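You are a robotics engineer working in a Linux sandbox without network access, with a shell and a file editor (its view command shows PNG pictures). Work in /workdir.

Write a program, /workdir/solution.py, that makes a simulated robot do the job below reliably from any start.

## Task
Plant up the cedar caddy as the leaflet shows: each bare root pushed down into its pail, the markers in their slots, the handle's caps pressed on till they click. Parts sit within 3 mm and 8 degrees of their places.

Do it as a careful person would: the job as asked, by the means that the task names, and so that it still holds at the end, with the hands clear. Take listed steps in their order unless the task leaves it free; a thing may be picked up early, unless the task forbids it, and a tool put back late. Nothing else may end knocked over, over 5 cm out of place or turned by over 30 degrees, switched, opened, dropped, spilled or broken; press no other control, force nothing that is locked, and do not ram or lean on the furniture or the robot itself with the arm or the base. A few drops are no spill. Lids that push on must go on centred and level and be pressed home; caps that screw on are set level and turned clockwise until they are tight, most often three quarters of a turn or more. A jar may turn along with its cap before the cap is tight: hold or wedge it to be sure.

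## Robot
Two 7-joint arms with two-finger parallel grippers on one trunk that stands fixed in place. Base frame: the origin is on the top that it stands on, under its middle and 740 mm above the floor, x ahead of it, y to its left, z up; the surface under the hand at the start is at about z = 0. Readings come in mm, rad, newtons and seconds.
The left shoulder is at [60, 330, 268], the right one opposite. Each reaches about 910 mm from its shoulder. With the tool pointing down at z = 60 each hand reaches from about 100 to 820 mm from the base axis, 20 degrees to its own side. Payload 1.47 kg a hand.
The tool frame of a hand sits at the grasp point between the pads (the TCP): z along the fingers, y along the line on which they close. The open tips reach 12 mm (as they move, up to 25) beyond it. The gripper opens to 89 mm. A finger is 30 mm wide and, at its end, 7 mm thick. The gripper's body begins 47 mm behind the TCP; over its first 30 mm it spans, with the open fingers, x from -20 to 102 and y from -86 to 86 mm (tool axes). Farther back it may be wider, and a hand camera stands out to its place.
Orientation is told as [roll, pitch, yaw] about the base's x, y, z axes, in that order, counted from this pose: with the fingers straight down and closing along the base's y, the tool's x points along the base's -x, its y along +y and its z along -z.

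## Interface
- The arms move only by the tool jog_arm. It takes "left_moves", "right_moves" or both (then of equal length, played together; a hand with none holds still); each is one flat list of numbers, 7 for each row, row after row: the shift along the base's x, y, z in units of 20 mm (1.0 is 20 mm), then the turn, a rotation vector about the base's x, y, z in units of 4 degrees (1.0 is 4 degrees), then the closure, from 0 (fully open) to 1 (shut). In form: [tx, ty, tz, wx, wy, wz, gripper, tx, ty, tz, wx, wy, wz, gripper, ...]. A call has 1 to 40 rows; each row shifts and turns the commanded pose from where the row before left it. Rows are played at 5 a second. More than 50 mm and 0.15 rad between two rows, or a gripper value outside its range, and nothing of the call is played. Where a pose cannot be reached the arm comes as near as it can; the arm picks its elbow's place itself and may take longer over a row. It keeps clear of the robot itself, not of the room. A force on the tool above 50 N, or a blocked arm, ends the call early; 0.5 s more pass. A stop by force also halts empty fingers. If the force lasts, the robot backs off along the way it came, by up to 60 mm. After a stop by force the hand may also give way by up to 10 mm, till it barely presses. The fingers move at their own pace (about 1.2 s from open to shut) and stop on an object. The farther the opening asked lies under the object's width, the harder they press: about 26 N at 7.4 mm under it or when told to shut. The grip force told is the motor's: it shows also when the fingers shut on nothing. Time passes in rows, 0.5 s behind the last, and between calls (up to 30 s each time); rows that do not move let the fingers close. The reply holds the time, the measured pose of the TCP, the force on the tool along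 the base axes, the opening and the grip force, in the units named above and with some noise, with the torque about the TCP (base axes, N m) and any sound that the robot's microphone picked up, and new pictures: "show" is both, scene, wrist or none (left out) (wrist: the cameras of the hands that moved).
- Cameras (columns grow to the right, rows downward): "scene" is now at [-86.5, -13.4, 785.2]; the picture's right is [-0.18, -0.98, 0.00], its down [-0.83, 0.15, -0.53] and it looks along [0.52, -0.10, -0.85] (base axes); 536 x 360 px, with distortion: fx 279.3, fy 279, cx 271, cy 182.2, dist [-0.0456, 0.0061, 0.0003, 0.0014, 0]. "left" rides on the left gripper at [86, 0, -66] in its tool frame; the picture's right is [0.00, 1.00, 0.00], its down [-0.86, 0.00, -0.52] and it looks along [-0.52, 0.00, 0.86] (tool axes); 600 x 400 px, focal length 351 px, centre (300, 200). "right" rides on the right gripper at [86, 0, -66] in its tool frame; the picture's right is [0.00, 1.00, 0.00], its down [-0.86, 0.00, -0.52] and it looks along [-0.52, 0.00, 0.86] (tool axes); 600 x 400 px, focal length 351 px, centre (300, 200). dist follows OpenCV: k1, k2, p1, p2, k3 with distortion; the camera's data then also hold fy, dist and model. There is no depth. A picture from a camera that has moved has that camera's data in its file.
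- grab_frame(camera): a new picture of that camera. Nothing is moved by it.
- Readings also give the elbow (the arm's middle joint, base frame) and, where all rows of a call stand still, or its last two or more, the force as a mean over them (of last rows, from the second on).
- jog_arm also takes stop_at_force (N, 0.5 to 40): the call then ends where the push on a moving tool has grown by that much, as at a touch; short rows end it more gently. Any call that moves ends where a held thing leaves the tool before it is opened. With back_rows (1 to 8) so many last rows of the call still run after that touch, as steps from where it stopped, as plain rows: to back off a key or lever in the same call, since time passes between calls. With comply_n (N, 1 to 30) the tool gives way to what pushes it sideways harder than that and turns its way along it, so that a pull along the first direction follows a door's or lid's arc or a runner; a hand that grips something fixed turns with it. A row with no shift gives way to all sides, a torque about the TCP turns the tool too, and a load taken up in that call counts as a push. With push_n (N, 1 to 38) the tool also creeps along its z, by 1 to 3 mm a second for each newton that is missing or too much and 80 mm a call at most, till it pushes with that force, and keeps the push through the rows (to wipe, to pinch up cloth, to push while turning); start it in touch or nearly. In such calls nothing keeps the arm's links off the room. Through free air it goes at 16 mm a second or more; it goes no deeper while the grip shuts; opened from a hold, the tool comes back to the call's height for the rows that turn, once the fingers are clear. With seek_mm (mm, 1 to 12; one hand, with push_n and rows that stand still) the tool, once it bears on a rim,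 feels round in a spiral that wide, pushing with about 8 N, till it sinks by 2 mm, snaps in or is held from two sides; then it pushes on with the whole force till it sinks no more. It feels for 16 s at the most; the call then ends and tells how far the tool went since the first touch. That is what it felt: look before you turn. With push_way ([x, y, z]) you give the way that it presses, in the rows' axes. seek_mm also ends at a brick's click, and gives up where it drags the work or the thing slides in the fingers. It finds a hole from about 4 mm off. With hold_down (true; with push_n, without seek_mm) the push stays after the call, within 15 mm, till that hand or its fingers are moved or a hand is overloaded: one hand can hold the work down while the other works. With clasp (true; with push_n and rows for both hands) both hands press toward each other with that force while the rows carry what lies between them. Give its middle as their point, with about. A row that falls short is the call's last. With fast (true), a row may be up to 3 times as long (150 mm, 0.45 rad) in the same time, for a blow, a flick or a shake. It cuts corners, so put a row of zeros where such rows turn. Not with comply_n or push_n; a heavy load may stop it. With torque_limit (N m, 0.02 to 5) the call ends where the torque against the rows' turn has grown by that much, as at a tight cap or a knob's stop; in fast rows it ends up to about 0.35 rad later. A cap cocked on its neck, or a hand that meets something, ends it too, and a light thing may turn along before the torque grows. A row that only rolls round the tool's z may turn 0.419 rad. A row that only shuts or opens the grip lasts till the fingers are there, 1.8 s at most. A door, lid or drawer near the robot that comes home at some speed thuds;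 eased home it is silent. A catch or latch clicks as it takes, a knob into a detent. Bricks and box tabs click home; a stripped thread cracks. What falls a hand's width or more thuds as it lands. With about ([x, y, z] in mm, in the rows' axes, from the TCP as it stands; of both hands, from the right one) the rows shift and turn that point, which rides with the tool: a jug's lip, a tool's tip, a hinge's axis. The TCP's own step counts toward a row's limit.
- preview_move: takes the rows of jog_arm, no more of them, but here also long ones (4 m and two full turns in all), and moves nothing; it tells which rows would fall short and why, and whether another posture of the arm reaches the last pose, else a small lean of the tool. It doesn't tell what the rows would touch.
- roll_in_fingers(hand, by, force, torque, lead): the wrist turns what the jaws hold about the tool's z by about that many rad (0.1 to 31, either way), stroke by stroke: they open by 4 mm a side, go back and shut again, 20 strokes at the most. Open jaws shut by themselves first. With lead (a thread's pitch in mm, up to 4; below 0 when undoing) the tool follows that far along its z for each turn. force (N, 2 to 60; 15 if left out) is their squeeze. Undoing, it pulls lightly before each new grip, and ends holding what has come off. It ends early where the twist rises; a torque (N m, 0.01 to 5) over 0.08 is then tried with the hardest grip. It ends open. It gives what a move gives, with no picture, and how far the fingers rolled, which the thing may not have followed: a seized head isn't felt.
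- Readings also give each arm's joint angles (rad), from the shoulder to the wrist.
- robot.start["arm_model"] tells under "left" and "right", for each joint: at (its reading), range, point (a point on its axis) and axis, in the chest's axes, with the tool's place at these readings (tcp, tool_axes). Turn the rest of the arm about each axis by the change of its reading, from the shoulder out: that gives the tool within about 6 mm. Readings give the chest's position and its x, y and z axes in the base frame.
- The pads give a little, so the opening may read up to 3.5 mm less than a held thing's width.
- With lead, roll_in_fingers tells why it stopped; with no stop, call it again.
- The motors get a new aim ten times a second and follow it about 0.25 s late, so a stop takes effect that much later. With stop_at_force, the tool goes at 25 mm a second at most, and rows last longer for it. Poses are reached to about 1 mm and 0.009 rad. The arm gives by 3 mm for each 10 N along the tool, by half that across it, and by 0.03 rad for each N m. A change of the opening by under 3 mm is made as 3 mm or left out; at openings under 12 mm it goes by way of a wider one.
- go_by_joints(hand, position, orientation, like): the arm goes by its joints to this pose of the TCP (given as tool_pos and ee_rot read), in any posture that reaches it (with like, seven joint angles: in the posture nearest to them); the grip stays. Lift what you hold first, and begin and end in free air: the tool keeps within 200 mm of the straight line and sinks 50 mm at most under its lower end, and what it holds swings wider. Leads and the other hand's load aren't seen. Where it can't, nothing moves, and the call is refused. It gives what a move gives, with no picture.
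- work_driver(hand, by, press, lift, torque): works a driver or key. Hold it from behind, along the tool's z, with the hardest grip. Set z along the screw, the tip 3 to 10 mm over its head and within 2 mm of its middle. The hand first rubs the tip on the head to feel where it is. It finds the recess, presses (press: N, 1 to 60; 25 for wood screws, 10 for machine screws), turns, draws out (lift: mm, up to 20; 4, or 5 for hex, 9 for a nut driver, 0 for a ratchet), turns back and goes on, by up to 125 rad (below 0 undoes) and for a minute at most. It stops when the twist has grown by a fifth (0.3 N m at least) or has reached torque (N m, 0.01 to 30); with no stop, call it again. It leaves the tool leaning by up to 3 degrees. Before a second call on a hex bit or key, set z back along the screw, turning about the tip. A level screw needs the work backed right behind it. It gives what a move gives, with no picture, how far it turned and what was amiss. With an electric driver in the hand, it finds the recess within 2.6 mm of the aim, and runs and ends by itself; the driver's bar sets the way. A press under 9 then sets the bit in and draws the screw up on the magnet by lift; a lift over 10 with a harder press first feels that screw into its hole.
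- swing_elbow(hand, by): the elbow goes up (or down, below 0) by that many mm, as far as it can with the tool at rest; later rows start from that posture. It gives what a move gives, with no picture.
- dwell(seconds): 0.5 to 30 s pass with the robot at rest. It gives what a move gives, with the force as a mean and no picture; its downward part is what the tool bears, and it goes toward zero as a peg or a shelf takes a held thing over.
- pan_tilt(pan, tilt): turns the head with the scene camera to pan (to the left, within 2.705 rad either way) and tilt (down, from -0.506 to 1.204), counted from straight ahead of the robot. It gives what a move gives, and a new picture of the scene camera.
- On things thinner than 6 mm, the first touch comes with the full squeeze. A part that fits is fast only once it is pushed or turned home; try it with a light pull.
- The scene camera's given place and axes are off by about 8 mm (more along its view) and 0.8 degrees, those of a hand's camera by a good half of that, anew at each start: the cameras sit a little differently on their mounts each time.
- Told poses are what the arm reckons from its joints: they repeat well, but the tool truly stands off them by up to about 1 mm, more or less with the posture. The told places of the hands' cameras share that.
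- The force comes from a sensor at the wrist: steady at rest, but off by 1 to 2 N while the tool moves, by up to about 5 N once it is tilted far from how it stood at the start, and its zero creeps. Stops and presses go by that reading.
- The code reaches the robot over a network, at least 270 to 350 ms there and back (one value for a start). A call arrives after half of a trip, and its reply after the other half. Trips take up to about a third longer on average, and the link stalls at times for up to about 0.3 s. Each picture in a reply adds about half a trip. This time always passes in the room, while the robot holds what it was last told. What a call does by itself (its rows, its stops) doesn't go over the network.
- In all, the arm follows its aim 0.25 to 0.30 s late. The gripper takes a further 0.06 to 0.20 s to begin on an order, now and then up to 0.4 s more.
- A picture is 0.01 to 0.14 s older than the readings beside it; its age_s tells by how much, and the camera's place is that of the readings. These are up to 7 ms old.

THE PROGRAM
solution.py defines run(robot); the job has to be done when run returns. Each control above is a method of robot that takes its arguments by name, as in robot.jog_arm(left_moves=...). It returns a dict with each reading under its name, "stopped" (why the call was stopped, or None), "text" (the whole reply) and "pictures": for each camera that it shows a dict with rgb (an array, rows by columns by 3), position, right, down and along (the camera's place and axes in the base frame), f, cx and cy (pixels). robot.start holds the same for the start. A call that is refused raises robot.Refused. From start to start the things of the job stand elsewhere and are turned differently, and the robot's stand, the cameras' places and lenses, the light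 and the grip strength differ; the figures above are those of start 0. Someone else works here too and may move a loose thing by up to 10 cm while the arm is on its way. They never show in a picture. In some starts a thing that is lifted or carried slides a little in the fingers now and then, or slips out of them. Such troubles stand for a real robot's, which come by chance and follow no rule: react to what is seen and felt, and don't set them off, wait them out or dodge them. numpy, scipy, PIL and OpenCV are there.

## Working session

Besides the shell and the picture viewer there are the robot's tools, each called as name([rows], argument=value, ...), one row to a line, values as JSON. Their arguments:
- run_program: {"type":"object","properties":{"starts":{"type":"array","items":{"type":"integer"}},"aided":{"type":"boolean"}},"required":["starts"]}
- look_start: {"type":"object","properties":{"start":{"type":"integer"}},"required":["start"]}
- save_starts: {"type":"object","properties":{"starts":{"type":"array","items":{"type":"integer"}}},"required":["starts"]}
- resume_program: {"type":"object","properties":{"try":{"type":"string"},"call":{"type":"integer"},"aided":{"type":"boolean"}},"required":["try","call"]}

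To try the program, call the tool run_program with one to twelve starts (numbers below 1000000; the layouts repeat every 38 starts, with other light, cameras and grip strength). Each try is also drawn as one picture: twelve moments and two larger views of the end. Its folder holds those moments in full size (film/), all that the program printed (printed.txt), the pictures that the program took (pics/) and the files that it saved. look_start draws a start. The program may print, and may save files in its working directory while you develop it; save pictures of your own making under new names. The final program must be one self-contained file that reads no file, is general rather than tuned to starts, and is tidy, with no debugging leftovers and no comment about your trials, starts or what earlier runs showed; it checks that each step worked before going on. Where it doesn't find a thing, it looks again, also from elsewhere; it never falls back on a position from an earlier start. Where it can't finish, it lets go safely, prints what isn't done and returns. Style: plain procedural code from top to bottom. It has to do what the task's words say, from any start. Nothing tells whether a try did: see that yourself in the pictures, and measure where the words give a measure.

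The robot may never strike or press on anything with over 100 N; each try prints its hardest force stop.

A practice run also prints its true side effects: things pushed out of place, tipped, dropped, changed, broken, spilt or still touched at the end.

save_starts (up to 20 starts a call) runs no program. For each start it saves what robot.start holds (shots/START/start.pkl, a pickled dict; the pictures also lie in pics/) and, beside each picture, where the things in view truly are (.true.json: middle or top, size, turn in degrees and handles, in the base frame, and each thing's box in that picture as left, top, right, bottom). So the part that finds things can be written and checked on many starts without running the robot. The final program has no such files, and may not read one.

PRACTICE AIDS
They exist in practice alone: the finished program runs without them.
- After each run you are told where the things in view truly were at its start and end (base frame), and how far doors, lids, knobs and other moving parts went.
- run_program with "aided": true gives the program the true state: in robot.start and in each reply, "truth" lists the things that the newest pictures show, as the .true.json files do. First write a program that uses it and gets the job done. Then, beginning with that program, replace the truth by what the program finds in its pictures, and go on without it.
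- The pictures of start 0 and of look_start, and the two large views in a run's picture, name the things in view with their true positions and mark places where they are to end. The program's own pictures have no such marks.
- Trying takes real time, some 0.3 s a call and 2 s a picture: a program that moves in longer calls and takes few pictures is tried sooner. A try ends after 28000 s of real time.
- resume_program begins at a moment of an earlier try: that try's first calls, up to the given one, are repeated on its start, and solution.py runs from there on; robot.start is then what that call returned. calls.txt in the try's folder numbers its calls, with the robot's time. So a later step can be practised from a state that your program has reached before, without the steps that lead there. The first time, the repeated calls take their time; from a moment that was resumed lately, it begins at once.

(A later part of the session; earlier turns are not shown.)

View /workdir/pics/a.png

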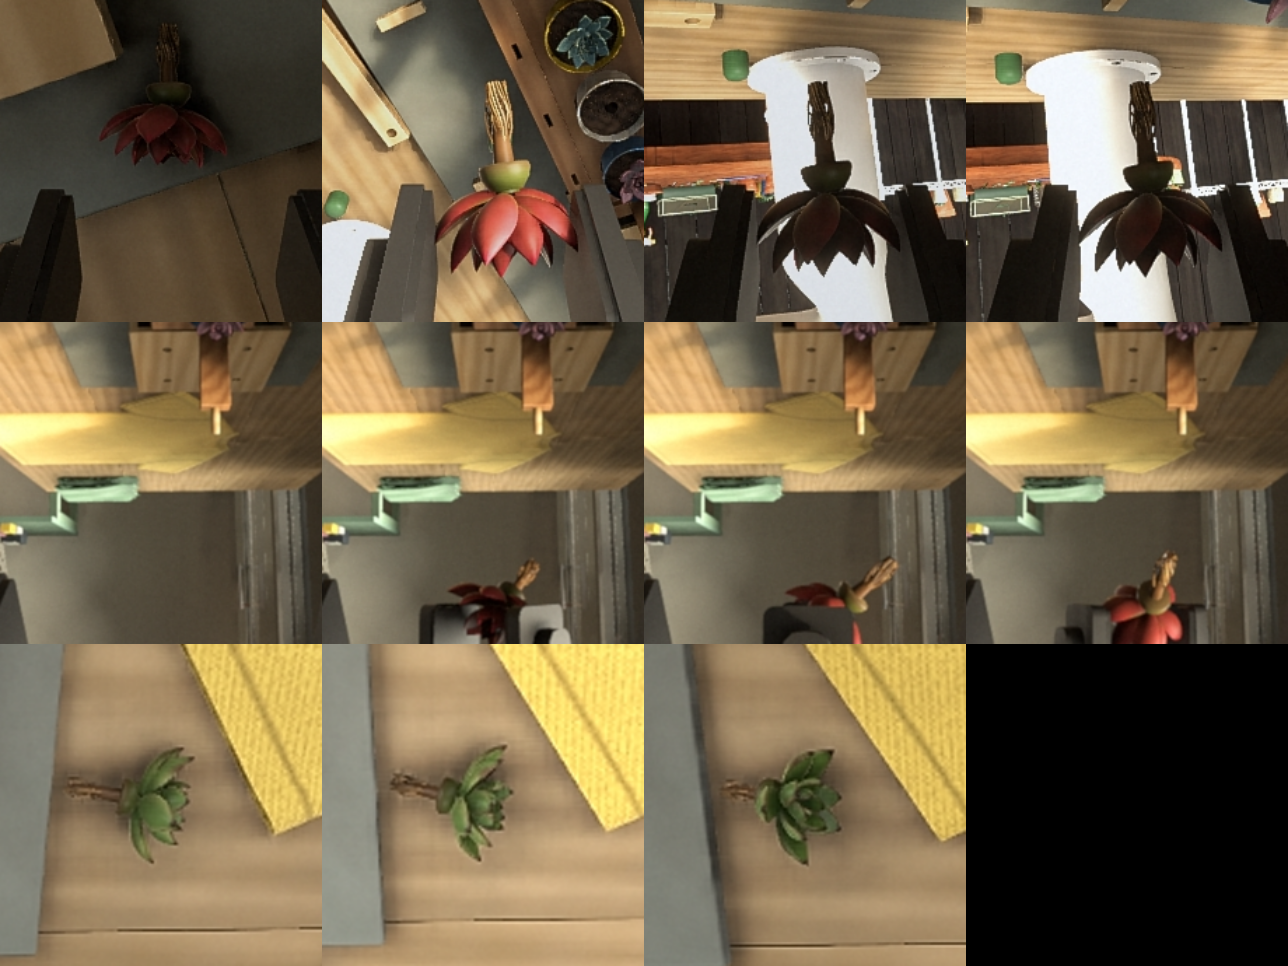

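```bash
cd /workdir; wc -l src/*.py; cat src/a_head.py src/b_move.py src/c_see.py
```

```text
   27 src/a_head.py
  187 src/b_move.py
  204 src/c_see.py
  171 src/d_find.py
  227 src/e_fit.py
  131 src/f_plan.py
  194 src/g_look.py
  164 src/g_with.py
   74 src/h_pails.py
  153 src/i_rosettes.py
   75 src/j_markers.py
  165 src/k_bar.py
   91 src/l_caps.py
   51 src/x_dev.py
 1914 total
import cv2
import numpy as np
from scipy import ndimage
from scipy.optimize import least_squares
from scipy.spatial.transform import Rotation

HANDS = ("left", "right")
SHOULDER = {"left": np.array([60.0, 330.0]), "right": np.array([60.0, -330.0])}
UP = np.array([0.0, 0.0, 1.0])
FINGERS_DOWN = np.diag([-1.0, 1.0, -1.0])
CAMERA_AT = np.array([86.0, 0.0, -66.0])
CAMERA_ALONG = np.array([-0.5172, 0.0, 0.8559])
OPEN = 89.0
SAFE_Z = 250.0

# The caddy's frame: x away from the robot, y to the left, origin on the table under its middle.
PLACES_Y = (102.0, 34.0, -34.0, -102.0)
PAIL_X, SLOT_X, DECK_Z, MAT_Z, SOIL_Z = 10.0, -40.0, 42.0, 8.0, 58.5
RACK_PLACES = [(110.0, y, 60.0) for y in (135.0, 205.0, 275.0, 345.0)]
PEG_TOPS = [(10.0, 150.0, 159.0), (10.0, -150.0, 159.0)]
STAND_HOLES = [(x, y, 36.0) for x in (-35.0, 55.0) for y in (-225.0, -310.0)]

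# What the leaflet shows in these four places, from left to right.
PAILS = MARKERS = ("green", "yellow", "white", "blue")
ROSETTES = ("pale", "blue", "red", "pink")

state = {}


# ---------------------------------------------------------------- moving the arms

def unit(v):
    return np.asarray(v, float) / max(np.linalg.norm(v), 1e-9)


def rotation(vector):
    return Rotation.from_rotvec(vector).as_matrix()


def rotvec(R):
    return Rotation.from_matrix(R).as_rotvec()


def swing(a, b):
    """The shortest rotation that takes the direction a to the direction b."""
    about = np.cross(a, b)
    if np.linalg.norm(about) < 1e-7 and np.dot(a, b) < 0:
        return rotation(np.pi * unit(np.cross(a, (0.6, 0.8, 0.1))))
    return rotation(unit(about) * np.arctan2(np.linalg.norm(about), np.dot(a, b)))


def angle(a, b):
    return np.degrees(np.arctan2(np.linalg.norm(np.cross(a, b)), np.dot(a, b)))


def facing(yaw, pitch=0.0, roll=0.0):
    """Tool axes for angles in degrees; a positive pitch lifts the camera's side of the hand."""
    return Rotation.from_euler("xyz", [roll, pitch, yaw], degrees=True).as_matrix() @ FINGERS_DOWN


def tip_reach(gap):
    """How far the fingertips stand beyond the TCP at this opening."""
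    return np.sqrt(55.0 ** 2 - (35.465 - (OPEN - gap) / 2) ** 2) - 30.04


def reading(hand, name):
    return np.array(state["reply"][hand + "_" + name], float)


def pose(hand):
    return reading(hand, "tool_pos"), facing(*np.degrees(reading(hand, "ee_rot"))[::-1])


def rows_for(hand, poses, step=48.0):
    p0, R0 = state["aim"][hand]
    rows = []
    for p, R in poses:
        turn = rotvec(R @ R0.T)
        n = int(np.ceil(max(np.linalg.norm(p - p0) / step, np.linalg.norm(turn) / 0.145, 0.01)))
        rows += [[*((p - p0) / n / 20), *(np.degrees(turn) / n / 4), state["closure"][hand]]] * n
        p0, R0 = p, R
    return rows


def play(hand, poses, step=48.0, still=0, **options):
    """Moves through the poses; False if the call was stopped on the way."""
    rows = rows_for(hand, poses, step) + [[0.0] * 6 + [state["closure"][hand]]] * still
    for i in range(0, len(rows), 40):
        moves = {hand + "_moves": [float(v) for row in rows[i:i + 40] for v in row]}
        state["reply"] = reply = state["robot"].jog_arm(**moves, **options)
        state["heard"] += str(reply.get("heard", ""))
        if reply["stopped"] or "push_n" in options:
            state["aim"][hand] = pose(hand)
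        if reply["stopped"]:
            return False
    if poses and "push_n" not in options:
        state["aim"][hand] = poses[-1]
    return True


def shift(hand, by, **options):
    p, R = state["aim"][hand]
    return play(hand, [(p + by, R)], **options)


def set_gap(hand, gap, still=2):
    state["closure"][hand] = float(np.clip(1 - gap / OPEN, 0, 1))
    play(hand, [], still=still)


def polar(hand, p, R):
    """A pose as bearing, radius and height from the shoulder, wrist turn and lean."""
    out = p[:2] - SHOULDER[hand]
    bearing = np.arctan2(out[1], out[0])
    lean = swing(-UP, R[:, 2])
    upright = lean.T @ R
    wrist = (np.arctan2(-upright[1, 0], -upright[0, 0]) - bearing) % (2 * np.pi)
    return np.array([bearing, np.linalg.norm(out), p[2], wrist, *(rotation(-bearing * UP) @ rotvec(lean))[:2]])


def unpolar(hand, q):
    p = np.array([*(SHOULDER[hand] + q[1] * np.array([np.cos(q[0]), np.sin(q[0])])), q[2]])
    return p, rotation(q[0] * UP) @ rotation([q[4], q[5], 0]) @ facing(np.degrees(q[3]))


def route(hand, p, R, height=SAFE_Z):
    """Up to a safe height, round the shoulder without winding the wrist past its stop, and down."""
    p0, R0 = state["aim"][hand]
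    a, b = polar(hand, p0, R0), polar(hand, p, R)
    a[2], b[2] = max(a[2], height), max(b[2], height)
    d = b - a
    length = np.linalg.norm([d[0] * max(a[1], b[1]), d[1], d[2]])
    n = int(np.ceil(max(length / 46, np.linalg.norm([d[0] + d[3], d[4], d[5]]) / 0.135, 1)))
    return [unpolar(hand, a + d * i / n) for i in range(n + 1)] + [(p, R)]


def travel(hand, p, R, height=SAFE_Z, still=1):
    """True if the hand got there."""
    state["aim"][hand] = pose(hand)
    played = play(hand, route(hand, p, R, height), still=still)
    q, Q = pose(hand)
    if np.linalg.norm(q - p) > 4 or np.linalg.norm(rotvec(Q @ R.T)) > 0.04:
        state["aim"][hand] = q, Q
        return False
    return played


def reachable(hand, poses):
    """Asks the robot whether it could go to the first of these poses and on through the others."""
    way = route(hand, *poses[0])
    way = way[:-2:max(1, len(way) // 12)] + way[-2:] + poses[1:]
    p0, R0 = state["aim"][hand]
    rows = []
    for p, R in way:
        rows += [*((p - p0) / 20), *(np.degrees(rotvec(R @ R0.T)) / 4), state["closure"][hand]]
        p0, R0 = p, R
    try:
        reply = state["robot"].preview_move(**{hand + "_moves": [float(v) for v in rows]})
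    except state["robot"].Refused:
        return False
    return hand + " hand would fall short" not in reply


def park(hand):
    side = 1 if hand == "left" else -1
    p, R = np.array([230.0, 600.0 * side, 330.0]), facing(180 + 58 * side)
    if np.linalg.norm(pose(hand)[0] - p) > 10:
        travel(hand, p, R)


def other(hand):
    return HANDS[1 - HANDS.index(hand)]


def force(hand):
    return reading(hand, "ft_force")


def lower(hand, p, R, limit):
    """A slow straight move that ends at a touch; True if nothing was touched."""
    return play(hand, [(p, R)], step=8, still=1, stop_at_force=limit)


def push_down(hand, lowest, most, step):
    """Goes down in small steps and gives way sideways, till this height, this force or a snap; gives the force."""
    play(hand, [], still=3)
    zero, heard = force(hand), len(state["heard"])
    for _ in range(45):
        load, left = force(hand) - zero, pose(hand)[0][2] - lowest
        if left < 0.4 or load[2] > most or "snap" in state["heard"][heard:]:
            break
        if not shift(hand, (0.15 * load[0], 0.15 * load[1], -min(step, left + 0.3)), still=3):
            break
    return force(hand)[2] - zero[2]


def settle(hand, p, R, point=np.zeros(3), tolerance=0.35):
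    """Comes down to a pose from above, again and again, till the tool's point is there despite the joints' play."""
    goal, aim = p + R @ point, p.copy()
    for _ in range(6):
        play(hand, [(aim + UP * up, R) for up in (20, 12, 6, 2, 0)], still=1)
        q, Q = pose(hand)
        error = goal - (q + Q @ point)
        if np.linalg.norm(error[:2]) < tolerance and abs(error[2]) < 1.2:
            break
        aim = aim + error
    return error


def begin(robot):
    state.update(robot=robot, reply=robot.start, heard="", things=[], placed=[], not_there=[], grey={}, grips={})
    state["fix"] = {hand: np.zeros(7) for hand in HANDS}
    state["aim"] = {hand: pose(hand) for hand in HANDS}
    state["closure"] = {hand: float(np.clip(1 - reading(hand, "finger_gap") / 88.7, 0, 1)) for hand in HANDS}


# ---------------------------------------------------------------- pictures

def prepare(hand, taken, gap):
    """A picture with its camera's data, and a mask of what the fingers leave free."""
    axes = Rotation.from_matrix(np.array([taken["right"], taken["down"], taken["along"]]).T).as_matrix()
    rgb = taken["rgb"].astype(np.float32)
    free = np.ones(rgb.shape[:2], np.uint8)
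    middle = np.array([taken["cx"], taken["cy"]]) - 0.5
    in_tool = np.array([[0, 1, 0], [-CAMERA_ALONG[2], 0, CAMERA_ALONG[0]], CAMERA_ALONG])
    for side in (-1, 1):
        corners = np.array([[x, side * (gap / 2 + y), z] for x in (-18, 18)
                            for y, z in ((-3, tip_reach(gap) + 3), (12, tip_reach(gap) + 3), (-3, -35), (30, -35))])
        seen = (corners - CAMERA_AT) @ in_tool.T
        cv2.fillConvexPoly(free, cv2.convexHull((seen[:, :2] / seen[:, 2:] * taken["f"] + middle).astype(np.int32)), 0)
    return {"hand": hand, "rgb": rgb, "free": free, "at": np.array(taken["position"], float), "axes": axes,
            "f": taken["f"], "middle": middle}


def take_picture(hand):
    pic = prepare(hand, state["robot"].grab_frame(camera=hand)["pictures"][hand], reading(hand, "finger_gap"))
    p, R = pose(other(hand))
    return dict(pic, other=p - 60 * R[:, 2])


def view_from(hand, place, yaw, pitch):
    """A picture with the hand's camera at this place, or as near to it as the arm gets."""
    R = facing(yaw, pitch)
    travel(hand, np.asarray(place, float) - R @ CAMERA_AT, R, height=200, still=2)
    return take_picture(hand)


def camera(pic, fix=None):
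    """Place, axes and focal length of the picture's camera, with its mounting error taken out."""
    fix = state["fix"][pic["hand"]] if fix is None else fix
    return pic["at"] + pic["axes"] @ fix[:3], pic["axes"] @ rotation(np.radians(fix[3:6])), pic["f"] * (1 + fix[6] / 100)


def project(pic, points, fix=None):
    at, axes, f = camera(pic, fix)
    seen = (np.asarray(points, float) - at) @ axes
    return seen[..., :2] / np.maximum(seen[..., 2:], 1.0) * f + pic["middle"]


def rays(pic, pixels):
    at, axes, f = camera(pic)
    flat = (np.asarray(pixels, float) - pic["middle"]) / f
    way = np.concatenate([flat, np.ones(flat.shape[:-1] + (1,))], -1) @ axes.T
    return at, way / np.linalg.norm(way, axis=-1, keepdims=True)


def at_height(pic, pixels, z):
    at, way = rays(pic, pixels)
    return at + way * (z - at[2]) / np.minimum(way[..., 2:], -0.01)


def sample(image, pixels, border=cv2.BORDER_REPLICATE):
    flat = np.asarray(pixels, np.float32).reshape(-1, pixels.shape[-2], 2)
    values = cv2.remap(image, flat, None, cv2.INTER_LINEAR, borderMode=border)
    return values.reshape(pixels.shape[:-1] + image.shape[2:])


def visible(pic, points):
    return sample(pic["free"], project(pic, np.atleast_2d(points)), cv2.BORDER_CONSTANT) > 0


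def plane_grid(centre, half, step, axes=np.eye(3)):
    """Points of a square patch round the centre; rows run along the first axis, columns along the second."""
    ticks = np.arange(-round(half / step), round(half / step) + 1) * step
    return centre + ticks[:, None, None] * axes[:, 0] + ticks[None, :, None] * axes[:, 1]


def triangulate(pics, pixels):
    """The point nearest to the rays through these pixels, and by how far they miss it."""
    lines = [rays(pic, pixel) for pic, pixel in zip(pics, pixels)]
    across = [np.eye(3) - np.outer(way, way) for _, way in lines]
    point = np.linalg.lstsq(sum(across), sum(a @ at for a, (at, _) in zip(across, lines)), rcond=None)[0]
    return point, max(np.linalg.norm(a @ (point - at)) for a, (at, _) in zip(across, lines))


def outflow(patch, step, blur=0.4, softness=0.08):
    """Summed over a shape, this tells how much of its outline is an edge that is darker inside."""
    smooth = ndimage.gaussian_filter(patch, blur / step)
    slope = np.array(np.gradient(smooth, step)) / (ndimage.gaussian_filter(patch, 5 * blur / step) + 8)
    slope /= np.hypot(np.hypot(*slope), softness)
    return ((np.gradient(slope[0], step, axis=0) + np.gradient(slope[1], step, axis=1)) * step ** 2).astype(np.float32)


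def stencil(shape, step):
    """A disc (radius,) or an oblong (half length, half width), weighted by the length of its outline."""
    x, y, _ = np.abs(plane_grid(np.zeros(3), max(shape) + step, step)).transpose(2, 0, 1)
    if len(shape) == 1:
        inside, outline = shape[0] - np.hypot(x, y), 2 * np.pi * shape[0]
    else:
        inside, outline = np.minimum(shape[0] - x, shape[1] - y), 4 * sum(shape)
    return (np.clip(inside / step + 0.5, 0, 1) / outline).astype(np.float32)


def locate(pic, centre, shape, reach, axes=np.eye(3), darker=1):
    """Finds a flat shape near where it is expected; gives its place in its own plane and how clear it is."""
    step = 0.25 if max(shape) + reach < 20 else 0.5
    grid = plane_grid(centre, max(shape) + reach + 2, step, axes)
    patch = sample(pic["rgb"], project(pic, grid)) @ np.float32([0.5, 0.35, 0.15])
    flow = darker * outflow(patch, step, softness=0.2) * visible(pic, grid)
    score = cv2.filter2D(flow, -1, stencil(shape, step), borderType=cv2.BORDER_CONSTANT)
    score[np.linalg.norm(grid - centre, axis=2) > reach] = -1
    best = np.unravel_index(score.argmax(), score.shape)
    weight = np.maximum(score - 0.9 * score[best], 0) * (np.linalg.norm(grid - grid[best], axis=2) < 1.5) + 1e-12
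    place = np.tensordot(weight, grid, 2) / weight.sum()
    around = plane_grid(place, max(shape) + 1, max(shape) + 1, axes)
    return place, float(score[best]) * visible(pic, around).all()


def find_mark(pics, near, shape, reach, axes=np.eye(3)):
    """The place of a dark flat shape from two or more pictures, or None."""
    found = [(pic, *locate(pic, near, shape, reach, axes)) for pic in pics]
    found = [(pic, project(pic, place)) for pic, place, score in found if score > 0.55]
    if len(found) < 2:
        return None
    point, miss = triangulate(*zip(*found))
    return point if miss < 1.2 else None


# ---------------------------------------------------------------- the caddy

def caddy_axes(frame=None):
    return rotation((state["caddy"] if frame is None else frame)[2] * UP)


def on_caddy(points, frame=None):
    frame = state["caddy"] if frame is None else frame
    return np.asarray(points, float) @ caddy_axes(frame).T + [frame[0], frame[1], 0.0]


def caddy_local(points):
    return (np.asarray(points, float) - on_caddy(np.zeros(3))) @ caddy_axes()


def ground(points):
    """The height of the stand, the board or the bare table under these points."""
    local = caddy_local(points)
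    on_stand = (np.abs(local[..., :2] - STAND[:2]) < STAND[2:4]).all(-1) & (local[..., 2] > 38)
    return np.where(on_stand, STAND[5], MAT_Z * (np.abs(local[..., :2]) < BOARD[2:4]).all(-1))


def search_caddy(pic):
    """The row of four round holes with its slots: gives x, y and turn of the caddy, or None."""
    step, best = 1.5, (0.3, None)
    centre = at_height(pic, pic["middle"], DECK_Z)
    grid = plane_grid(centre, 420, step)
    flow = outflow(sample(pic["rgb"], project(pic, grid))[..., 0], step, 1.2, 0.04) * visible(pic, grid)
    holes = cv2.filter2D(flow, -1, stencil((24.5,), step))
    slots = ndimage.maximum_filter(cv2.filter2D(flow, -1, stencil((2.0, 6.0), step)), 3)
    for turn in np.radians(np.arange(-30, 30.1, 1.5)):
        total = 0
        for score, x in ((holes, PAIL_X), (slots, SLOT_X)):
            spots = np.round(on_caddy([[x, y, 0] for y in PLACES_Y], (0, 0, turn)) / step).astype(int)
            total = total + np.sort([np.roll(score, -spot[:2], (0, 1)) for spot in spots], 0)[:3].mean(0) / 2
        if total.max() > best[0]:
            best = total.max(), np.array([*grid[np.unravel_index(total.argmax(), total.shape)][:2], turn])
    return best[1]


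def landmarks(pics, reach, holes=True):
    """The slots and open holes that the pictures show, as (picture, place on the caddy, pixel)."""
    marks = [((SLOT_X, y, DECK_Z), (2.0, 6.0)) for y in PLACES_Y] + [(hole, (5.0,)) for hole in STAND_HOLES]
    marks += [((PAIL_X, y, DECK_Z), (24.5,)) for y in PLACES_Y if holes]
    found = []
    for pic in pics:
        for place, shape in marks:
            if visible(pic, on_caddy(place)).all():
                point, score = locate(pic, on_caddy(place), shape, reach, caddy_axes())
                if score > 0.6:
                    found.append((pic, np.array(place), project(pic, point), score))
    return found


def calibrate(hand, pics):
    """Fits the caddy's place and the camera's mounting error to views from several sides."""
    spread = np.array([4, 4, 4, 0.5, 0.5, 0.5, 0.5])
    for reach in (10, 4, 3):
        found = landmarks(pics, reach)
        if len(found) < 20:
            return False

        def misses(x):
            return np.concatenate([project(pic, on_caddy(place, x[:3]), x[3:]) - pixel for pic, place, pixel, _ in found]
                                  + [0.3 * x[3:] / spread])

        fit = least_squares(misses, np.r_[state["caddy"], state["fix"][hand]], loss="soft_l1", f_scale=0.4)
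        state["caddy"], state["fix"][hand] = fit.x[:3], fit.x[3:]
    return np.median(np.abs(fit.fun)) < 0.7


def follow_caddy(pics):
    """The board may slide: sets its place anew from the slots and holes that these pictures show."""
    found = landmarks(pics, 4)
    if len(found) >= 4:
        def misses(frame):
            return np.concatenate([project(pic, on_caddy(place, frame)) - pixel for pic, place, pixel, _ in found]
                                  + [(frame - state["caddy"]) * (0.1, 0.1, 100)])

        state["caddy"] = least_squares(misses, state["caddy"], loss="soft_l1", f_scale=0.4).x
```

```bash
cd /workdir; cat src/d_find.py src/e_fit.py
```

```text
# ---------------------------------------------------------------- finding the loose parts

# Hue (degrees, from and to) and least strength of a colour, measured against the grey of the board.
HUES = {"pale": (-122, -84, 0.24), "blue": (148, 195, 0.12), "red": (-24, 9, 0.42), "pink": (9, 55, 0.17),
        "cap": (-172, -122, 0.13), "soil": (-37, -10, 0.15), "collar": (-105, -62, 0.3),
        "green paint": (-140, -95, 0.17), "yellow paint": (-90, -66, 0.5), "blue paint": (105, 150, 0.22)}
MARKER_TINTS = {"green": (-0.13, -0.27), "yellow": (0.2, -0.75), "white": (0.05, 0.0), "blue": (-0.4, 0.32)}
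PAIL_TINTS = {"green": (-0.12, -0.26), "yellow": (0.19, -0.68), "white": (0.05, 0.0), "blue": (-0.25, 0.28)}


def tint(rgb):
    return np.log((rgb[..., [0, 2]] + 4) / (rgb[..., [1]] + 4))


def learn_grey(hand, pics):
    points = on_caddy([[x, y, MAT_Z] for x in (-85, -75, 75, 85, 140) for y in range(-140, 100, 8)])
    seen = [sample(pic["rgb"], project(pic, points))[visible(pic, points)] for pic in pics]
    state["grey"][hand] = np.median(tint(np.concatenate(seen)), 0)


def tints(pic):
    if "tint" not in pic:
        pic["tint"] = (tint(cv2.GaussianBlur(pic["rgb"], (0, 0), 0.8)) - state["grey"][pic["hand"]]).astype(np.float32)
    return pic["tint"]


def coloured(pic, name):
    a, b = tints(pic).transpose(2, 0, 1)
    if name == "white paint":
        light, grey = pic["rgb"].mean(2), (np.hypot(a, b) < 0.13) & (pic["free"] > 0)
        return (grey & (light > 1.4 * np.percentile(light[grey], 45) if grey.any() else False)).astype(np.float32)
    start, end, least = HUES[name]
    usable = (pic["free"] > 0) & (pic["rgb"][..., :2].min(2) < 240)
    return (((np.degrees(np.arctan2(b, a)) - start) % 360 < end - start) & (np.hypot(a, b) > least) & usable).astype(np.float32)


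def in_work_area(point):
    """On the table near the board, but neither on the caddy nor a print on the leaflet."""
    x, y, _ = caddy_local(point)
    return point[0] > -10 and x < (176 if abs(y) < 215 else 300) and abs(y) < 600 and not (abs(x) < 58 and abs(y) < 162)


def behind_others(pic, point):
    """Whether the line of sight to a point passes through a pail, a marker or the other hand."""
    known = state["things"] + state["placed"]
    others = [(thing["at"] - 16 * UP, 33) for thing in known if thing["kind"] == "pail"]
    others += [(thing["at"], 23) for thing in known if thing["kind"] in ("marker", "rosette") and thing["at"][2] > 56]
    way = unit(point - pic["at"])
    return any(np.linalg.norm(np.cross(middle - pic["at"], way)) < radius for middle, radius in others + [(pic["other"], 110)])


def blobs(pic, name, z):
    """Patches of one colour: place at that height, area in square mm, pixel, and whether it is seen whole."""
    mask = cv2.morphologyEx(coloured(pic, name), cv2.MORPH_OPEN, np.ones((3, 3)))
    labels, count = ndimage.label(ndimage.binary_fill_holes(cv2.morphologyEx(mask, cv2.MORPH_CLOSE, np.ones((3, 3)))))
    inner = cv2.erode(pic["free"], np.ones((5, 5)), borderValue=0)
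    at, axes, f = camera(pic)
    found = []
    for label in np.flatnonzero(np.bincount(labels.ravel())[1:] > 30) + 1:
        rows, columns = np.nonzero(labels == label)
        pixel = np.array([columns.mean(), rows.mean()])
        point = at_height(pic, pixel, z)
        depth = (point - at) @ axes[:, 2]
        area = len(rows) * (depth / f) ** 2 * depth / np.linalg.norm(point - at)
        found.append({"at": point, "area": area, "pixel": pixel, "whole": inner[rows, columns].all(), "mask": labels == label})
    return found


def ring(radius, axes=np.eye(3), count=48):
    angles = np.arange(count) * 2 * np.pi / count
    return radius * (np.cos(angles)[:, None] * axes[:, 0] + np.sin(angles)[:, None] * axes[:, 1])


def dark_spots(pic, z, radius, least):
    """Small round holes anywhere in the picture, as places at that height with their clearness."""
    grid = plane_grid(at_height(pic, pic["middle"], z), 400, 1.0)
    pixels = project(pic, grid)
    flow = outflow(sample(pic["rgb"], pixels).mean(2), 1.0, 0.8, 0.05) * visible(pic, grid)
    score = cv2.filter2D(flow, -1, stencil((radius,), 1.0))
    peaks = (score > least) & (score == ndimage.maximum_filter(score, 9))
    return [(point, value) for point, value in zip(grid[peaks], score[peaks]) if in_work_area(point)]


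def painted(pic, kind, z, least, most):
    """Patches in the colours of the pails or markers that are still wanted."""
    return [(colour, blob["at"]) for colour in still_wanted(kind, PAILS) for blob in blobs(pic, colour + " paint", z)
            if least < blob["area"] < most and in_work_area(blob["at"])
            and min(np.linalg.norm(blob["at"][:2] - shoulder) for shoulder in SHOULDER.values()) > 90]


def still_wanted(kind, colours):
    return [colour for colour in colours if not any(thing["kind"] == kind and thing["colour"] == colour for thing in state["placed"])]


def sight_pails(pic):
    """A standing pail shows a hole in a small round of soil, a lying one only its paint."""
    soil, found = coloured(pic, "soil"), [(at, 0.3) for _, at in painted(pic, "pail", 32.0, 1400, 3800)]
    for hole, clear in dark_spots(pic, 48.0, 4.5, 0.35):
        centre, inner, outer = [project(pic, hole + np.concatenate([ring(radius, count=16) for radius in radii]))
                                for radii in ((1.5,), (9, 13, 17), (27, 32, 38))]
        share, earth = sample(soil, inner).mean(), sample(pic["rgb"], inner).mean(0)
        apart = np.percentile(np.linalg.norm(np.log((sample(pic["rgb"], outer) + 4) / (earth + 4)), axis=1), 25)
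        if share > 0.5 and sample(pic["rgb"], centre).mean() < 0.75 * earth.mean() and apart > 0.3:
            found.append((hole, clear * share))
    return [{"kind": "pail", "colour": None, "at": at, "weight": weight} for at, weight in found]


def sight_rosettes(pic):
    return [{"kind": "rosette", "colour": colour, "at": blob["at"], "weight": min(blob["area"] / 600, 1.0)}
            for colour in ("pale", "blue", "red", "pink") for blob in blobs(pic, colour, 35.0)
            if 200 < blob["area"] < 1900 and in_work_area(blob["at"]) and not behind_others(pic, blob["at"])]


def sight_caps(pic):
    return [{"kind": "cap", "colour": "cap", "at": blob["at"], "weight": min(blob["area"] / 350, 1.0)}
            for blob in blobs(pic, "cap", 15.0)
            if 130 < blob["area"] < 750 and in_work_area(blob["at"]) and not behind_others(pic, blob["at"])]


def sight_markers(pic):
    places = [at for at in on_caddy(RACK_PLACES) if visible(pic, at).all()]
    return [{"kind": "marker", "colour": None, "at": at, "weight": 0.5} for at in places]


def gather(pics, sight):
    """Merges what several pictures show into one list, the surest first."""
    groups = []
    for pic in pics:
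        for seen in sight(pic):
            slant = np.linalg.norm(unit(seen["at"] - pic["at"])[:2])
            seen.update(weight=seen["weight"] * (1.2 - slant), pic=pic)
            near = [group for group in groups if group[0]["colour"] == seen["colour"]
                    and np.linalg.norm(group[0]["at"] - seen["at"]) < (20 if seen["kind"] == "cap" else 42)]
            if near:
                near[0].append(seen)
            else:
                groups.append([seen])
    merged = [dict(group[0], weight=sum(seen["weight"] for seen in group), pics=[seen["pic"] for seen in group], axis=UP,
                   at=np.average([seen["at"] for seen in group], 0, [seen["weight"] ** 2 for seen in group])) for group in groups]
    return sorted(merged, key=lambda thing: -thing["weight"])


def sight_bar(pics):
    """Two holes 300 mm apart with a pale batten between them."""
    holes = [(point, clear, pic) for pic in pics for point, clear in dark_spots(pic, 22.0, 4.5, 0.75)]
    best = (0.3, None)
    for i, (a, clear_a, pic_a) in enumerate(holes):
        for b, clear_b, pic_b in holes[:i]:
            if abs(np.linalg.norm(a - b) - 300) < 22:
                score = min(clear_a, clear_b, batten(pic_a, a, b), batten(pic_b, b, a)) + 0.2 * (clear_a + clear_b)
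                if score > best[0] and min(batten(pic_a, a, b), batten(pic_b, b, a)) > 0.25:
                    best = score, {"kind": "bar", "colour": "bar", "at": (a + b) / 2, "axis": UP, "ends": np.array([a, b]), "weight": score}
    return best[1]


def batten(pic, hole, toward):
    """How clearly a pale strip as wide as the bar runs from a hole toward a point."""
    way = unit(toward - hole)
    side = np.cross(UP, way)
    points = hole + np.arange(10, 130, 3.0)[:, None, None] * way + np.arange(-20, 20.1, 1.0)[:, None] * side
    seen = visible(pic, points).all(1)
    if seen.sum() < 8:
        return 0.0
    pixels = project(pic, points[seen])
    a, b = sample(tints(pic), pixels)[:, 16:25].mean(1).T
    wooden = np.mean((b < -0.01) & (a > -0.08) & (a < 0.3))
    light = np.log(sample(pic["rgb"], pixels).mean(2) + 4)
    steps = np.tanh((light[:, 3:] - light[:, :-3]) / 0.15).mean(0)
    return wooden * min(steps[3:13].max(), -steps[-13:-3].min()) * np.exp(-np.abs(light[:, 16:25].std(1)).mean() / 0.15)


# ---------------------------------------------------------------- fitting the parts' shapes

# A turned shape has a profile of (height, radius), a flat one a clockwise polygon (x, y; upright: x, z) and a thickness.
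# Circles are (x, height, radius, the side they are seen from).
PAIL = {"profile": [(-42.5, 0), (-42.5, 21.7), (7.5, 27.0), (7.5, 0)], "circles": [(0, 0, 4.6, 1)]}
CAP = {"profile": [(-11, 0), (-11, 11), (5, 11), (8, 9.6), (10, 6.5), (11, 0)], "circles": [(0, -11, 4.1, -1)]}
ROOT = {"profile": [(0, 0), (0, 2.6), (3, 3.2), (11, 3.1), (14, 2.4), (20, 2.4), (20.01, 6.2), (23, 5.7), (25, 4.6)], "circles": []}
PEG = {"profile": [(-27, 0), (-27, 4), (-1, 4), (0, 3.2), (0, 0)], "circles": [(0, 0, 3.2, 1)]}
MARKER = {"polygon": [(-20, 12), (20, 12), (20, -12), (6, -12), (6, -45), (3, -50), (-3, -50), (-6, -45), (-6, -12), (-20, -12)],
          "thick": 3, "upright": True, "circles": []}
FINGERTIP = {"polygon": [(-15.5, 0), (15.5, 0), (15.5, -14), (-15.5, -14)], "thick": 7, "upright": True, "circles": []}
BAR = {"polygon": [(-312, 11), (12, 11), (12, -11), (-312, -11)], "thick": 14, "circles": [(x, 7, 4.5, 1) for x in (-300, 0)]}
BAR_ON_PEG = {"polygon": [(-70, 11), (12, 11), (12, -11), (-70, -11)], "thick": 14, "profile": [(7, 4), (18, 4), (19, 3.2), (19, 0)],
              "circles": [(0, 19, 3.2, 1)]}
CROWN = 37.2


def edges(pic):
    """How clearly an edge runs across each pixel, as xx, xy and yy parts: sharp, and spread out."""
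    if "edges" not in pic:
        smooth, mean = cv2.GaussianBlur(pic["rgb"], (0, 0), 0.7), cv2.GaussianBlur(pic["rgb"], (0, 0), 1.5) + 12
        mix = np.float32([[0.33, 1.5, 0], [0.33, -1.5, -1.5], [0.33, 0, 1.5]])
        dy, dx = [(slope / mean) @ mix for slope in np.gradient(smooth, axis=(0, 1))]
        parts = np.stack([(dx * dx).sum(2), (dx * dy).sum(2), (dy * dy).sum(2)], 2)
        parts *= (pic["free"] / (cv2.GaussianBlur(parts[..., 0] + parts[..., 2], (0, 0), 2.0) + 0.04 ** 2))[..., None]
        pic["edges"] = parts, cv2.GaussianBlur(parts, (0, 0), 1.8)
    return pic["edges"]


def outline(pic, shape, at, axes):
    """Short pieces of the shape's outline that this picture shows: their middles in its own axes, and their runs in pixels."""
    eye, around = (pic["at"] - at) @ axes, ring(1.0, count=40)
    lines = [(x, 0, z) + radius * around[np.arange(41) % 40] for x, z, radius, side in shape["circles"] if side * unit(eye - (x, 0, z))[2] > 0.15]
    corners, order = np.array(shape.get("polygon", []), float), [0, 2, 1] if "upright" in shape else [0, 1, 2]
    for a, b in zip(corners, np.roll(corners, -1, 0)):
        top = np.copysign(shape["thick"] / 2, eye[order[2]])
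        for z in (top, -top) if (a[1] - b[1], b[0] - a[0]) @ (eye[order[:2]] - a) > 0 else (top,):
            lines.append(np.linspace((*a, z), (*b, z), 2 + int(np.linalg.norm(b - a) / 3))[:, order])
    ends = [np.stack([line[:-1], line[1:]], 1) for line in lines]
    if "profile" in shape:
        corners = np.array(shape["profile"], float)
        profile = np.concatenate([np.linspace(a, b, 1 + int(abs(b[0] - a[0]) / 2.5), False) for a, b in zip(corners, corners[1:])] + [corners[-1:]])
        nodes = profile[:, :1, None] * UP + profile[:, 1:, None] * around
        beside = np.roll(nodes, -1, 1)
        front = (np.cross(beside[1:] - nodes[:-1], nodes[1:] - beside[:-1]) * (eye - nodes[1:])).sum(2) > 0
        ends += [np.stack([nodes[:-1], nodes[1:]], 2)[front != np.roll(front, 1, 1)], np.stack([nodes, beside], 2)[1:-1][front[1:] != front[:-1]]]
    ends = np.concatenate(ends)
    shown = visible(pic, at + ends.mean(1) @ axes.T) | (np.arange(len(ends)) == 0)
    return ends[shown].mean(1), np.diff(project(pic, at + ends[shown] @ axes.T), axis=1)[:, 0]


def match(pic, shape, at, axes, places, turned, spread=0):
    """For many poses near one pose: the outline's length that lies on edges, and its whole length in view."""
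    points, runs = outline(pic, shape, at, axes)
    pixels = project(pic, places[:, None] + points @ turned.transpose(0, 2, 1))
    xx, xy, yy = sample(edges(pic)[spread], pixels, cv2.BORDER_CONSTANT).transpose(2, 0, 1)
    across = xx * runs[:, 1] ** 2 - 2 * xy * runs[:, 0] * runs[:, 1] + yy * runs[:, 0] ** 2
    return np.sqrt(np.maximum(across, 0)).sum(1) / 1.4, np.linalg.norm(runs, axis=1).sum() + 5


def climb(score, start, spread, rounds=12, count=200):
    """A random search that narrows round its best tries; score(mean, tries, round) rates them all at once."""
    random, mean, cover = np.random.default_rng(1), np.array(start, float), np.diag(np.square(spread))
    for turn in range(rounds):
        tries = np.vstack([mean, random.multivariate_normal(mean, cover, count)])
        values = score(mean, tries, turn)
        best = tries[np.argsort(-values)[:count // 10]]
        cover = 0.3 * cover + 0.7 * (best - (mean + best.mean(0)) / 2).T @ (best - (mean + best.mean(0)) / 2) / len(best)
        mean = best.mean(0)
    return mean, values.max()


def tilted(axes, tilts):
    """These axes, turned about themselves by rotation vectors in degrees."""
    return axes @ rotation(np.radians(tilts))


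def fit_pose(pics, shape, at, axes, spread_mm, spread_deg, rounds=12, count=200):
    """Place and axes at which a shape's outline best lies on the edges of all pictures, and how well."""
    def score(mean, tries, turn):
        found = [match(pic, shape, mean[:3], tilted(axes, mean[3:]), tries[:, :3], tilted(axes, tries[:, 3:]), turn < 3) for pic in pics]
        return sum(on_edges for on_edges, _ in found) / sum(length for _, length in found)

    best, value = climb(score, [*at, 0, 0, 0], [*(spread_mm * np.ones(3)), *(spread_deg * np.ones(3))], rounds, count)
    return best[:3], tilted(axes, best[3:]), value


def fit_shape(pics, shape, at, axis, spread_mm, spread_deg, rounds=12, count=200):
    """The same for a turned shape, which has only one axis that matters."""
    at, axes, value = fit_pose(pics, shape, at, swing(UP, axis), spread_mm, np.array([spread_deg, spread_deg, 0]), rounds, count)
    return at, axes[:, 2], value


def direction(azimuth, tilt):
    azimuth, tilt = np.radians([azimuth, tilt])
    return np.array([np.cos(azimuth) * np.sin(tilt), np.sin(azimuth) * np.sin(tilt), np.cos(tilt)])


def nearest_blobs(pics, colour, at, least):
    """In each picture the patch of this colour that lies nearest to a place, and the middle that they agree on."""
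    seen = []
    for pic in pics:
        near = [blob for blob in blobs(pic, colour, at[2]) if blob["area"] > least and np.linalg.norm(blob["at"] - at) < 32]
        if near:
            seen.append((pic, max(near, key=lambda blob: blob["area"])))
    if len(seen) < 2:
        return seen, None
    middle, miss = triangulate([pic for pic, _ in seen], [blob["pixel"] for _, blob in seen])
    return seen, middle if miss < 7 else None


def pail_tint(pics, hole, axis):
    """The colour of those parts of the inner and outer wall that face a camera and are not overexposed."""
    outward, values = ring(1.0, swing(UP, axis)), []
    for pic in pics:
        facing_camera = outward @ unit(pic["at"] - hole)
        points = np.concatenate([(hole + 4 * axis + 25.6 * outward)[facing_camera < -0.2], hole + 7.5 * axis + 26.2 * outward,
                                 (hole - 6 * axis + 25.5 * outward)[facing_camera > 0.3]])
        pixels = project(pic, points)
        values += list(sample(tints(pic), pixels)[visible(pic, points)[:len(points)] & (sample(pic["rgb"], pixels)[:, :2].min(1) < 235)])
    return np.median(values, 0) if len(values) > 10 else np.zeros(2)


def fit_pail(pics, at):
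    """The mouth of the hole in the soil, the pail's axis and its colour."""
    fits = [fit_shape(pics, PAIL, at * (1, 1, 0) + z * UP, UP, 3, 7) for z in (43, 51)]
    if max(fit[2] for fit in fits) < 0.7:
        middle = at * (1, 1, 0) + (ground(at) + 24.5) * UP
        axes = [direction(azimuth, 84) for azimuth in range(0, 360, 30)]
        rough = sorted((fit_shape(pics, PAIL, middle + 17.5 * axis, axis, 4, 8, 7, 100) for axis in axes), key=lambda fit: -fit[2])
        fits += [fit_shape(pics, PAIL, hole, axis, 2, 5) for hole, axis, _ in rough[:3]]
    hole, axis, clear = fit_shape(pics, PAIL, *max(fits, key=lambda fit: fit[2])[:2], 1, 5)
    seen = pail_tint(pics, hole, axis)
    colour = min(PAIL_TINTS, key=lambda name: np.linalg.norm(seen - PAIL_TINTS[name]))
    return {"kind": "pail", "colour": colour, "at": hole, "axis": axis, "clear": clear} if clear > 0.55 else None


def fit_cap(pics, at):
    """The cap's middle and its axis, from the bore to the dome."""
    seen, middle = nearest_blobs(pics, "cap", at, 100)
    if middle is None:
        return None
    pics = [pic for pic, _ in seen]
    axes = [UP] + [direction(azimuth, tilt) for azimuth in range(0, 360, 30) for tilt in (35, 90, 125)] + [-UP]
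    rough = sorted((fit_shape(pics, CAP, middle, axis, 1, 5, 4, 60) for axis in axes), key=lambda fit: -fit[2])
    fits = [fit_shape(pics, CAP, place, axis, 1, 6) for place, axis, _ in rough[:4]] + [fit_shape(pics, CAP, middle, UP, 1.5, 0.01)]
    middle, axis, clear = max(fits, key=lambda fit: fit[2] + 0.03 * (fit[1][2] > 0.9999))
    return {"kind": "cap", "colour": "cap", "at": middle, "axis": axis, "clear": clear} if clear > 0.55 else None


def upright_axes(axis, across):
    """Axes with z along a part's axis and y as near as may be to a line across it."""
    x = unit(np.cross(across, axis))
    return np.array([x, np.cross(axis, x), axis]).T


def fit_marker(pics, at):
    """The middle of the head, the marker's axes, and its colour beside the print."""
    at, axes, clear = fit_pose(pics, MARKER, at, upright_axes(UP, caddy_axes()[:, 0]), 2, 2)
    face = at + np.array([(x, 0, z) for x in (-17, -13, 13, 17) for z in (0, 3, 6, 9)]) @ axes.T
    seen = np.median(np.concatenate([sample(tints(pic), project(pic, face)) for pic in pics]), 0)
    colour = min(MARKER_TINTS, key=lambda name: np.linalg.norm(seen - MARKER_TINTS[name]))
    DEBUG("left", " marker fit", caddy_local(at), axes[:, 2], clear, seen)
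    return {"kind": "marker", "colour": colour, "at": at, "axis": axes[:, 2], "axes": axes, "clear": clear} if clear > 0.5 else None


def masked(pic, colour):
    if colour not in pic:
        pic[colour] = cv2.GaussianBlur(coloured(pic, colour), (0, 0), 1.0)
    return pic[colour]


def rosette_match(pic, colour, middle, axes, middles, turned, spread):
    """Rates poses of a rosette: root and collar by their edges, the collar by its colour, the crown as a flat bowl."""
    def share(name, points):
        return sample(masked(pic, name), project(pic, middles[:, None] + points @ turned.transpose(0, 2, 1))).mean(1)

    on_edges, length = match(pic, ROOT, middle - CROWN * axes[:, 2], axes, middles - CROWN * turned[:, :, 2], turned, spread)
    hidden = share(colour, np.linspace(2 - CROWN, 16 - CROWN, 6)[:, None] * UP)
    inside = share(colour, np.concatenate([ring(14, count=12), ring(7, count=6) - 7 * UP, ring(5, count=4) + 4 * UP]))
    outside = share(colour, np.concatenate([ring(15, count=10) - 13 * UP, ring(14, count=10) + 11 * UP]))
    return on_edges / length * (1 - hidden) + 0.25 * share("collar", (22 - CROWN) * UP + ring(3.5, count=8)) + inside - outside


def fit_root(pics, colour, middle, axis, spread_mm, penalty, rounds=12, count=200):
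    """The middle of the crown and the axis from root to crown; penalty(middles, axes) keeps them within reason."""
    axes = swing(UP, axis)

    def score(mean, tries, turn):
        turned, now = tilted(axes, tries[:, 3:]), tilted(axes, mean[3:])
        values = [rosette_match(pic, colour, mean[:3], now, tries[:, :3], turned, turn < 3) for pic in pics]
        return np.mean(values, 0) - penalty(tries[:, :3], turned[:, :, 2])

    best, value = climb(score, [*middle, 0, 0, 0], [spread_mm] * 3 + [8, 8, 0], rounds, count)
    return best[:3], tilted(axes, best[3:])[:, 2], value


def fit_rosette(pics, at, colour):
    """The middle of the crown, the axis from the root to there, and points of the crown at its widest."""
    seen, centre = nearest_blobs(pics, colour, at, 200)
    if centre is None or not 5 < centre[2] < 95:
        return None

    def lying(middles, axes):
        tips = middles - CROWN * axes
        under = np.array([ground((tips + far * axes) * (1, 1, 0) + centre[2] * UP) for far in (0, 9)])
        afloat = tips[:, 2] - np.clip(tips[:, 2], under[0] + 1.5, under.max(0) + 4.5)
        return (np.linalg.norm(middles - centre - 1.5 * axes, axis=1) / 9) ** 2 + (afloat / 6) ** 2

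    middle, axis, clear, pics = centre, UP, 1.0, [pic for pic, _ in seen]
    if centre[2] - ground(centre) < 27:
        axes = [direction(azimuth, 69) for azimuth in range(0, 360, 20)]
        rough = sorted((fit_root(pics, colour, centre + 1.5 * axis, axis, 1.2, lying, 4, 80) for axis in axes), key=lambda fit: -fit[2])
        best = max((fit_root(pics, colour, *fit[:2], 1.2, lying) for fit in rough[:3]), key=lambda fit: fit[2])
        DEBUG("right", " lying?", best, np.linalg.norm(on_caddy(STAND_HOLES) + 17 * UP - centre, axis=1).min())
        if np.linalg.norm(on_caddy(STAND_HOLES) + 17 * UP - centre, axis=1).min() > 6 or best[2] > 1.2:
            middle, axis, clear = best
    tip = middle - CROWN * axis
    disc = np.concatenate([plane_grid(tip + h * axis, 27, 0.5, swing(UP, axis)).reshape(-1, 3) for h in (CROWN - 1, CROWN + 1, CROWN + 3)])
    disc = disc[np.linalg.norm(np.cross(disc - tip, axis), axis=1) < (27 if axis[2] > 0.9 else 23)]
    shares = [sample(blob["mask"].astype(np.float32), project(pic, disc[None]))[0] for pic, blob in seen]
    leaves = disc[np.min(shares, 0) > 0.5]
    if clear < 0.85 or len(leaves) < 500:
        return None
    return {"kind": "rosette", "colour": colour, "at": middle, "axis": axis, "clear": clear, "leaves": leaves}
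```

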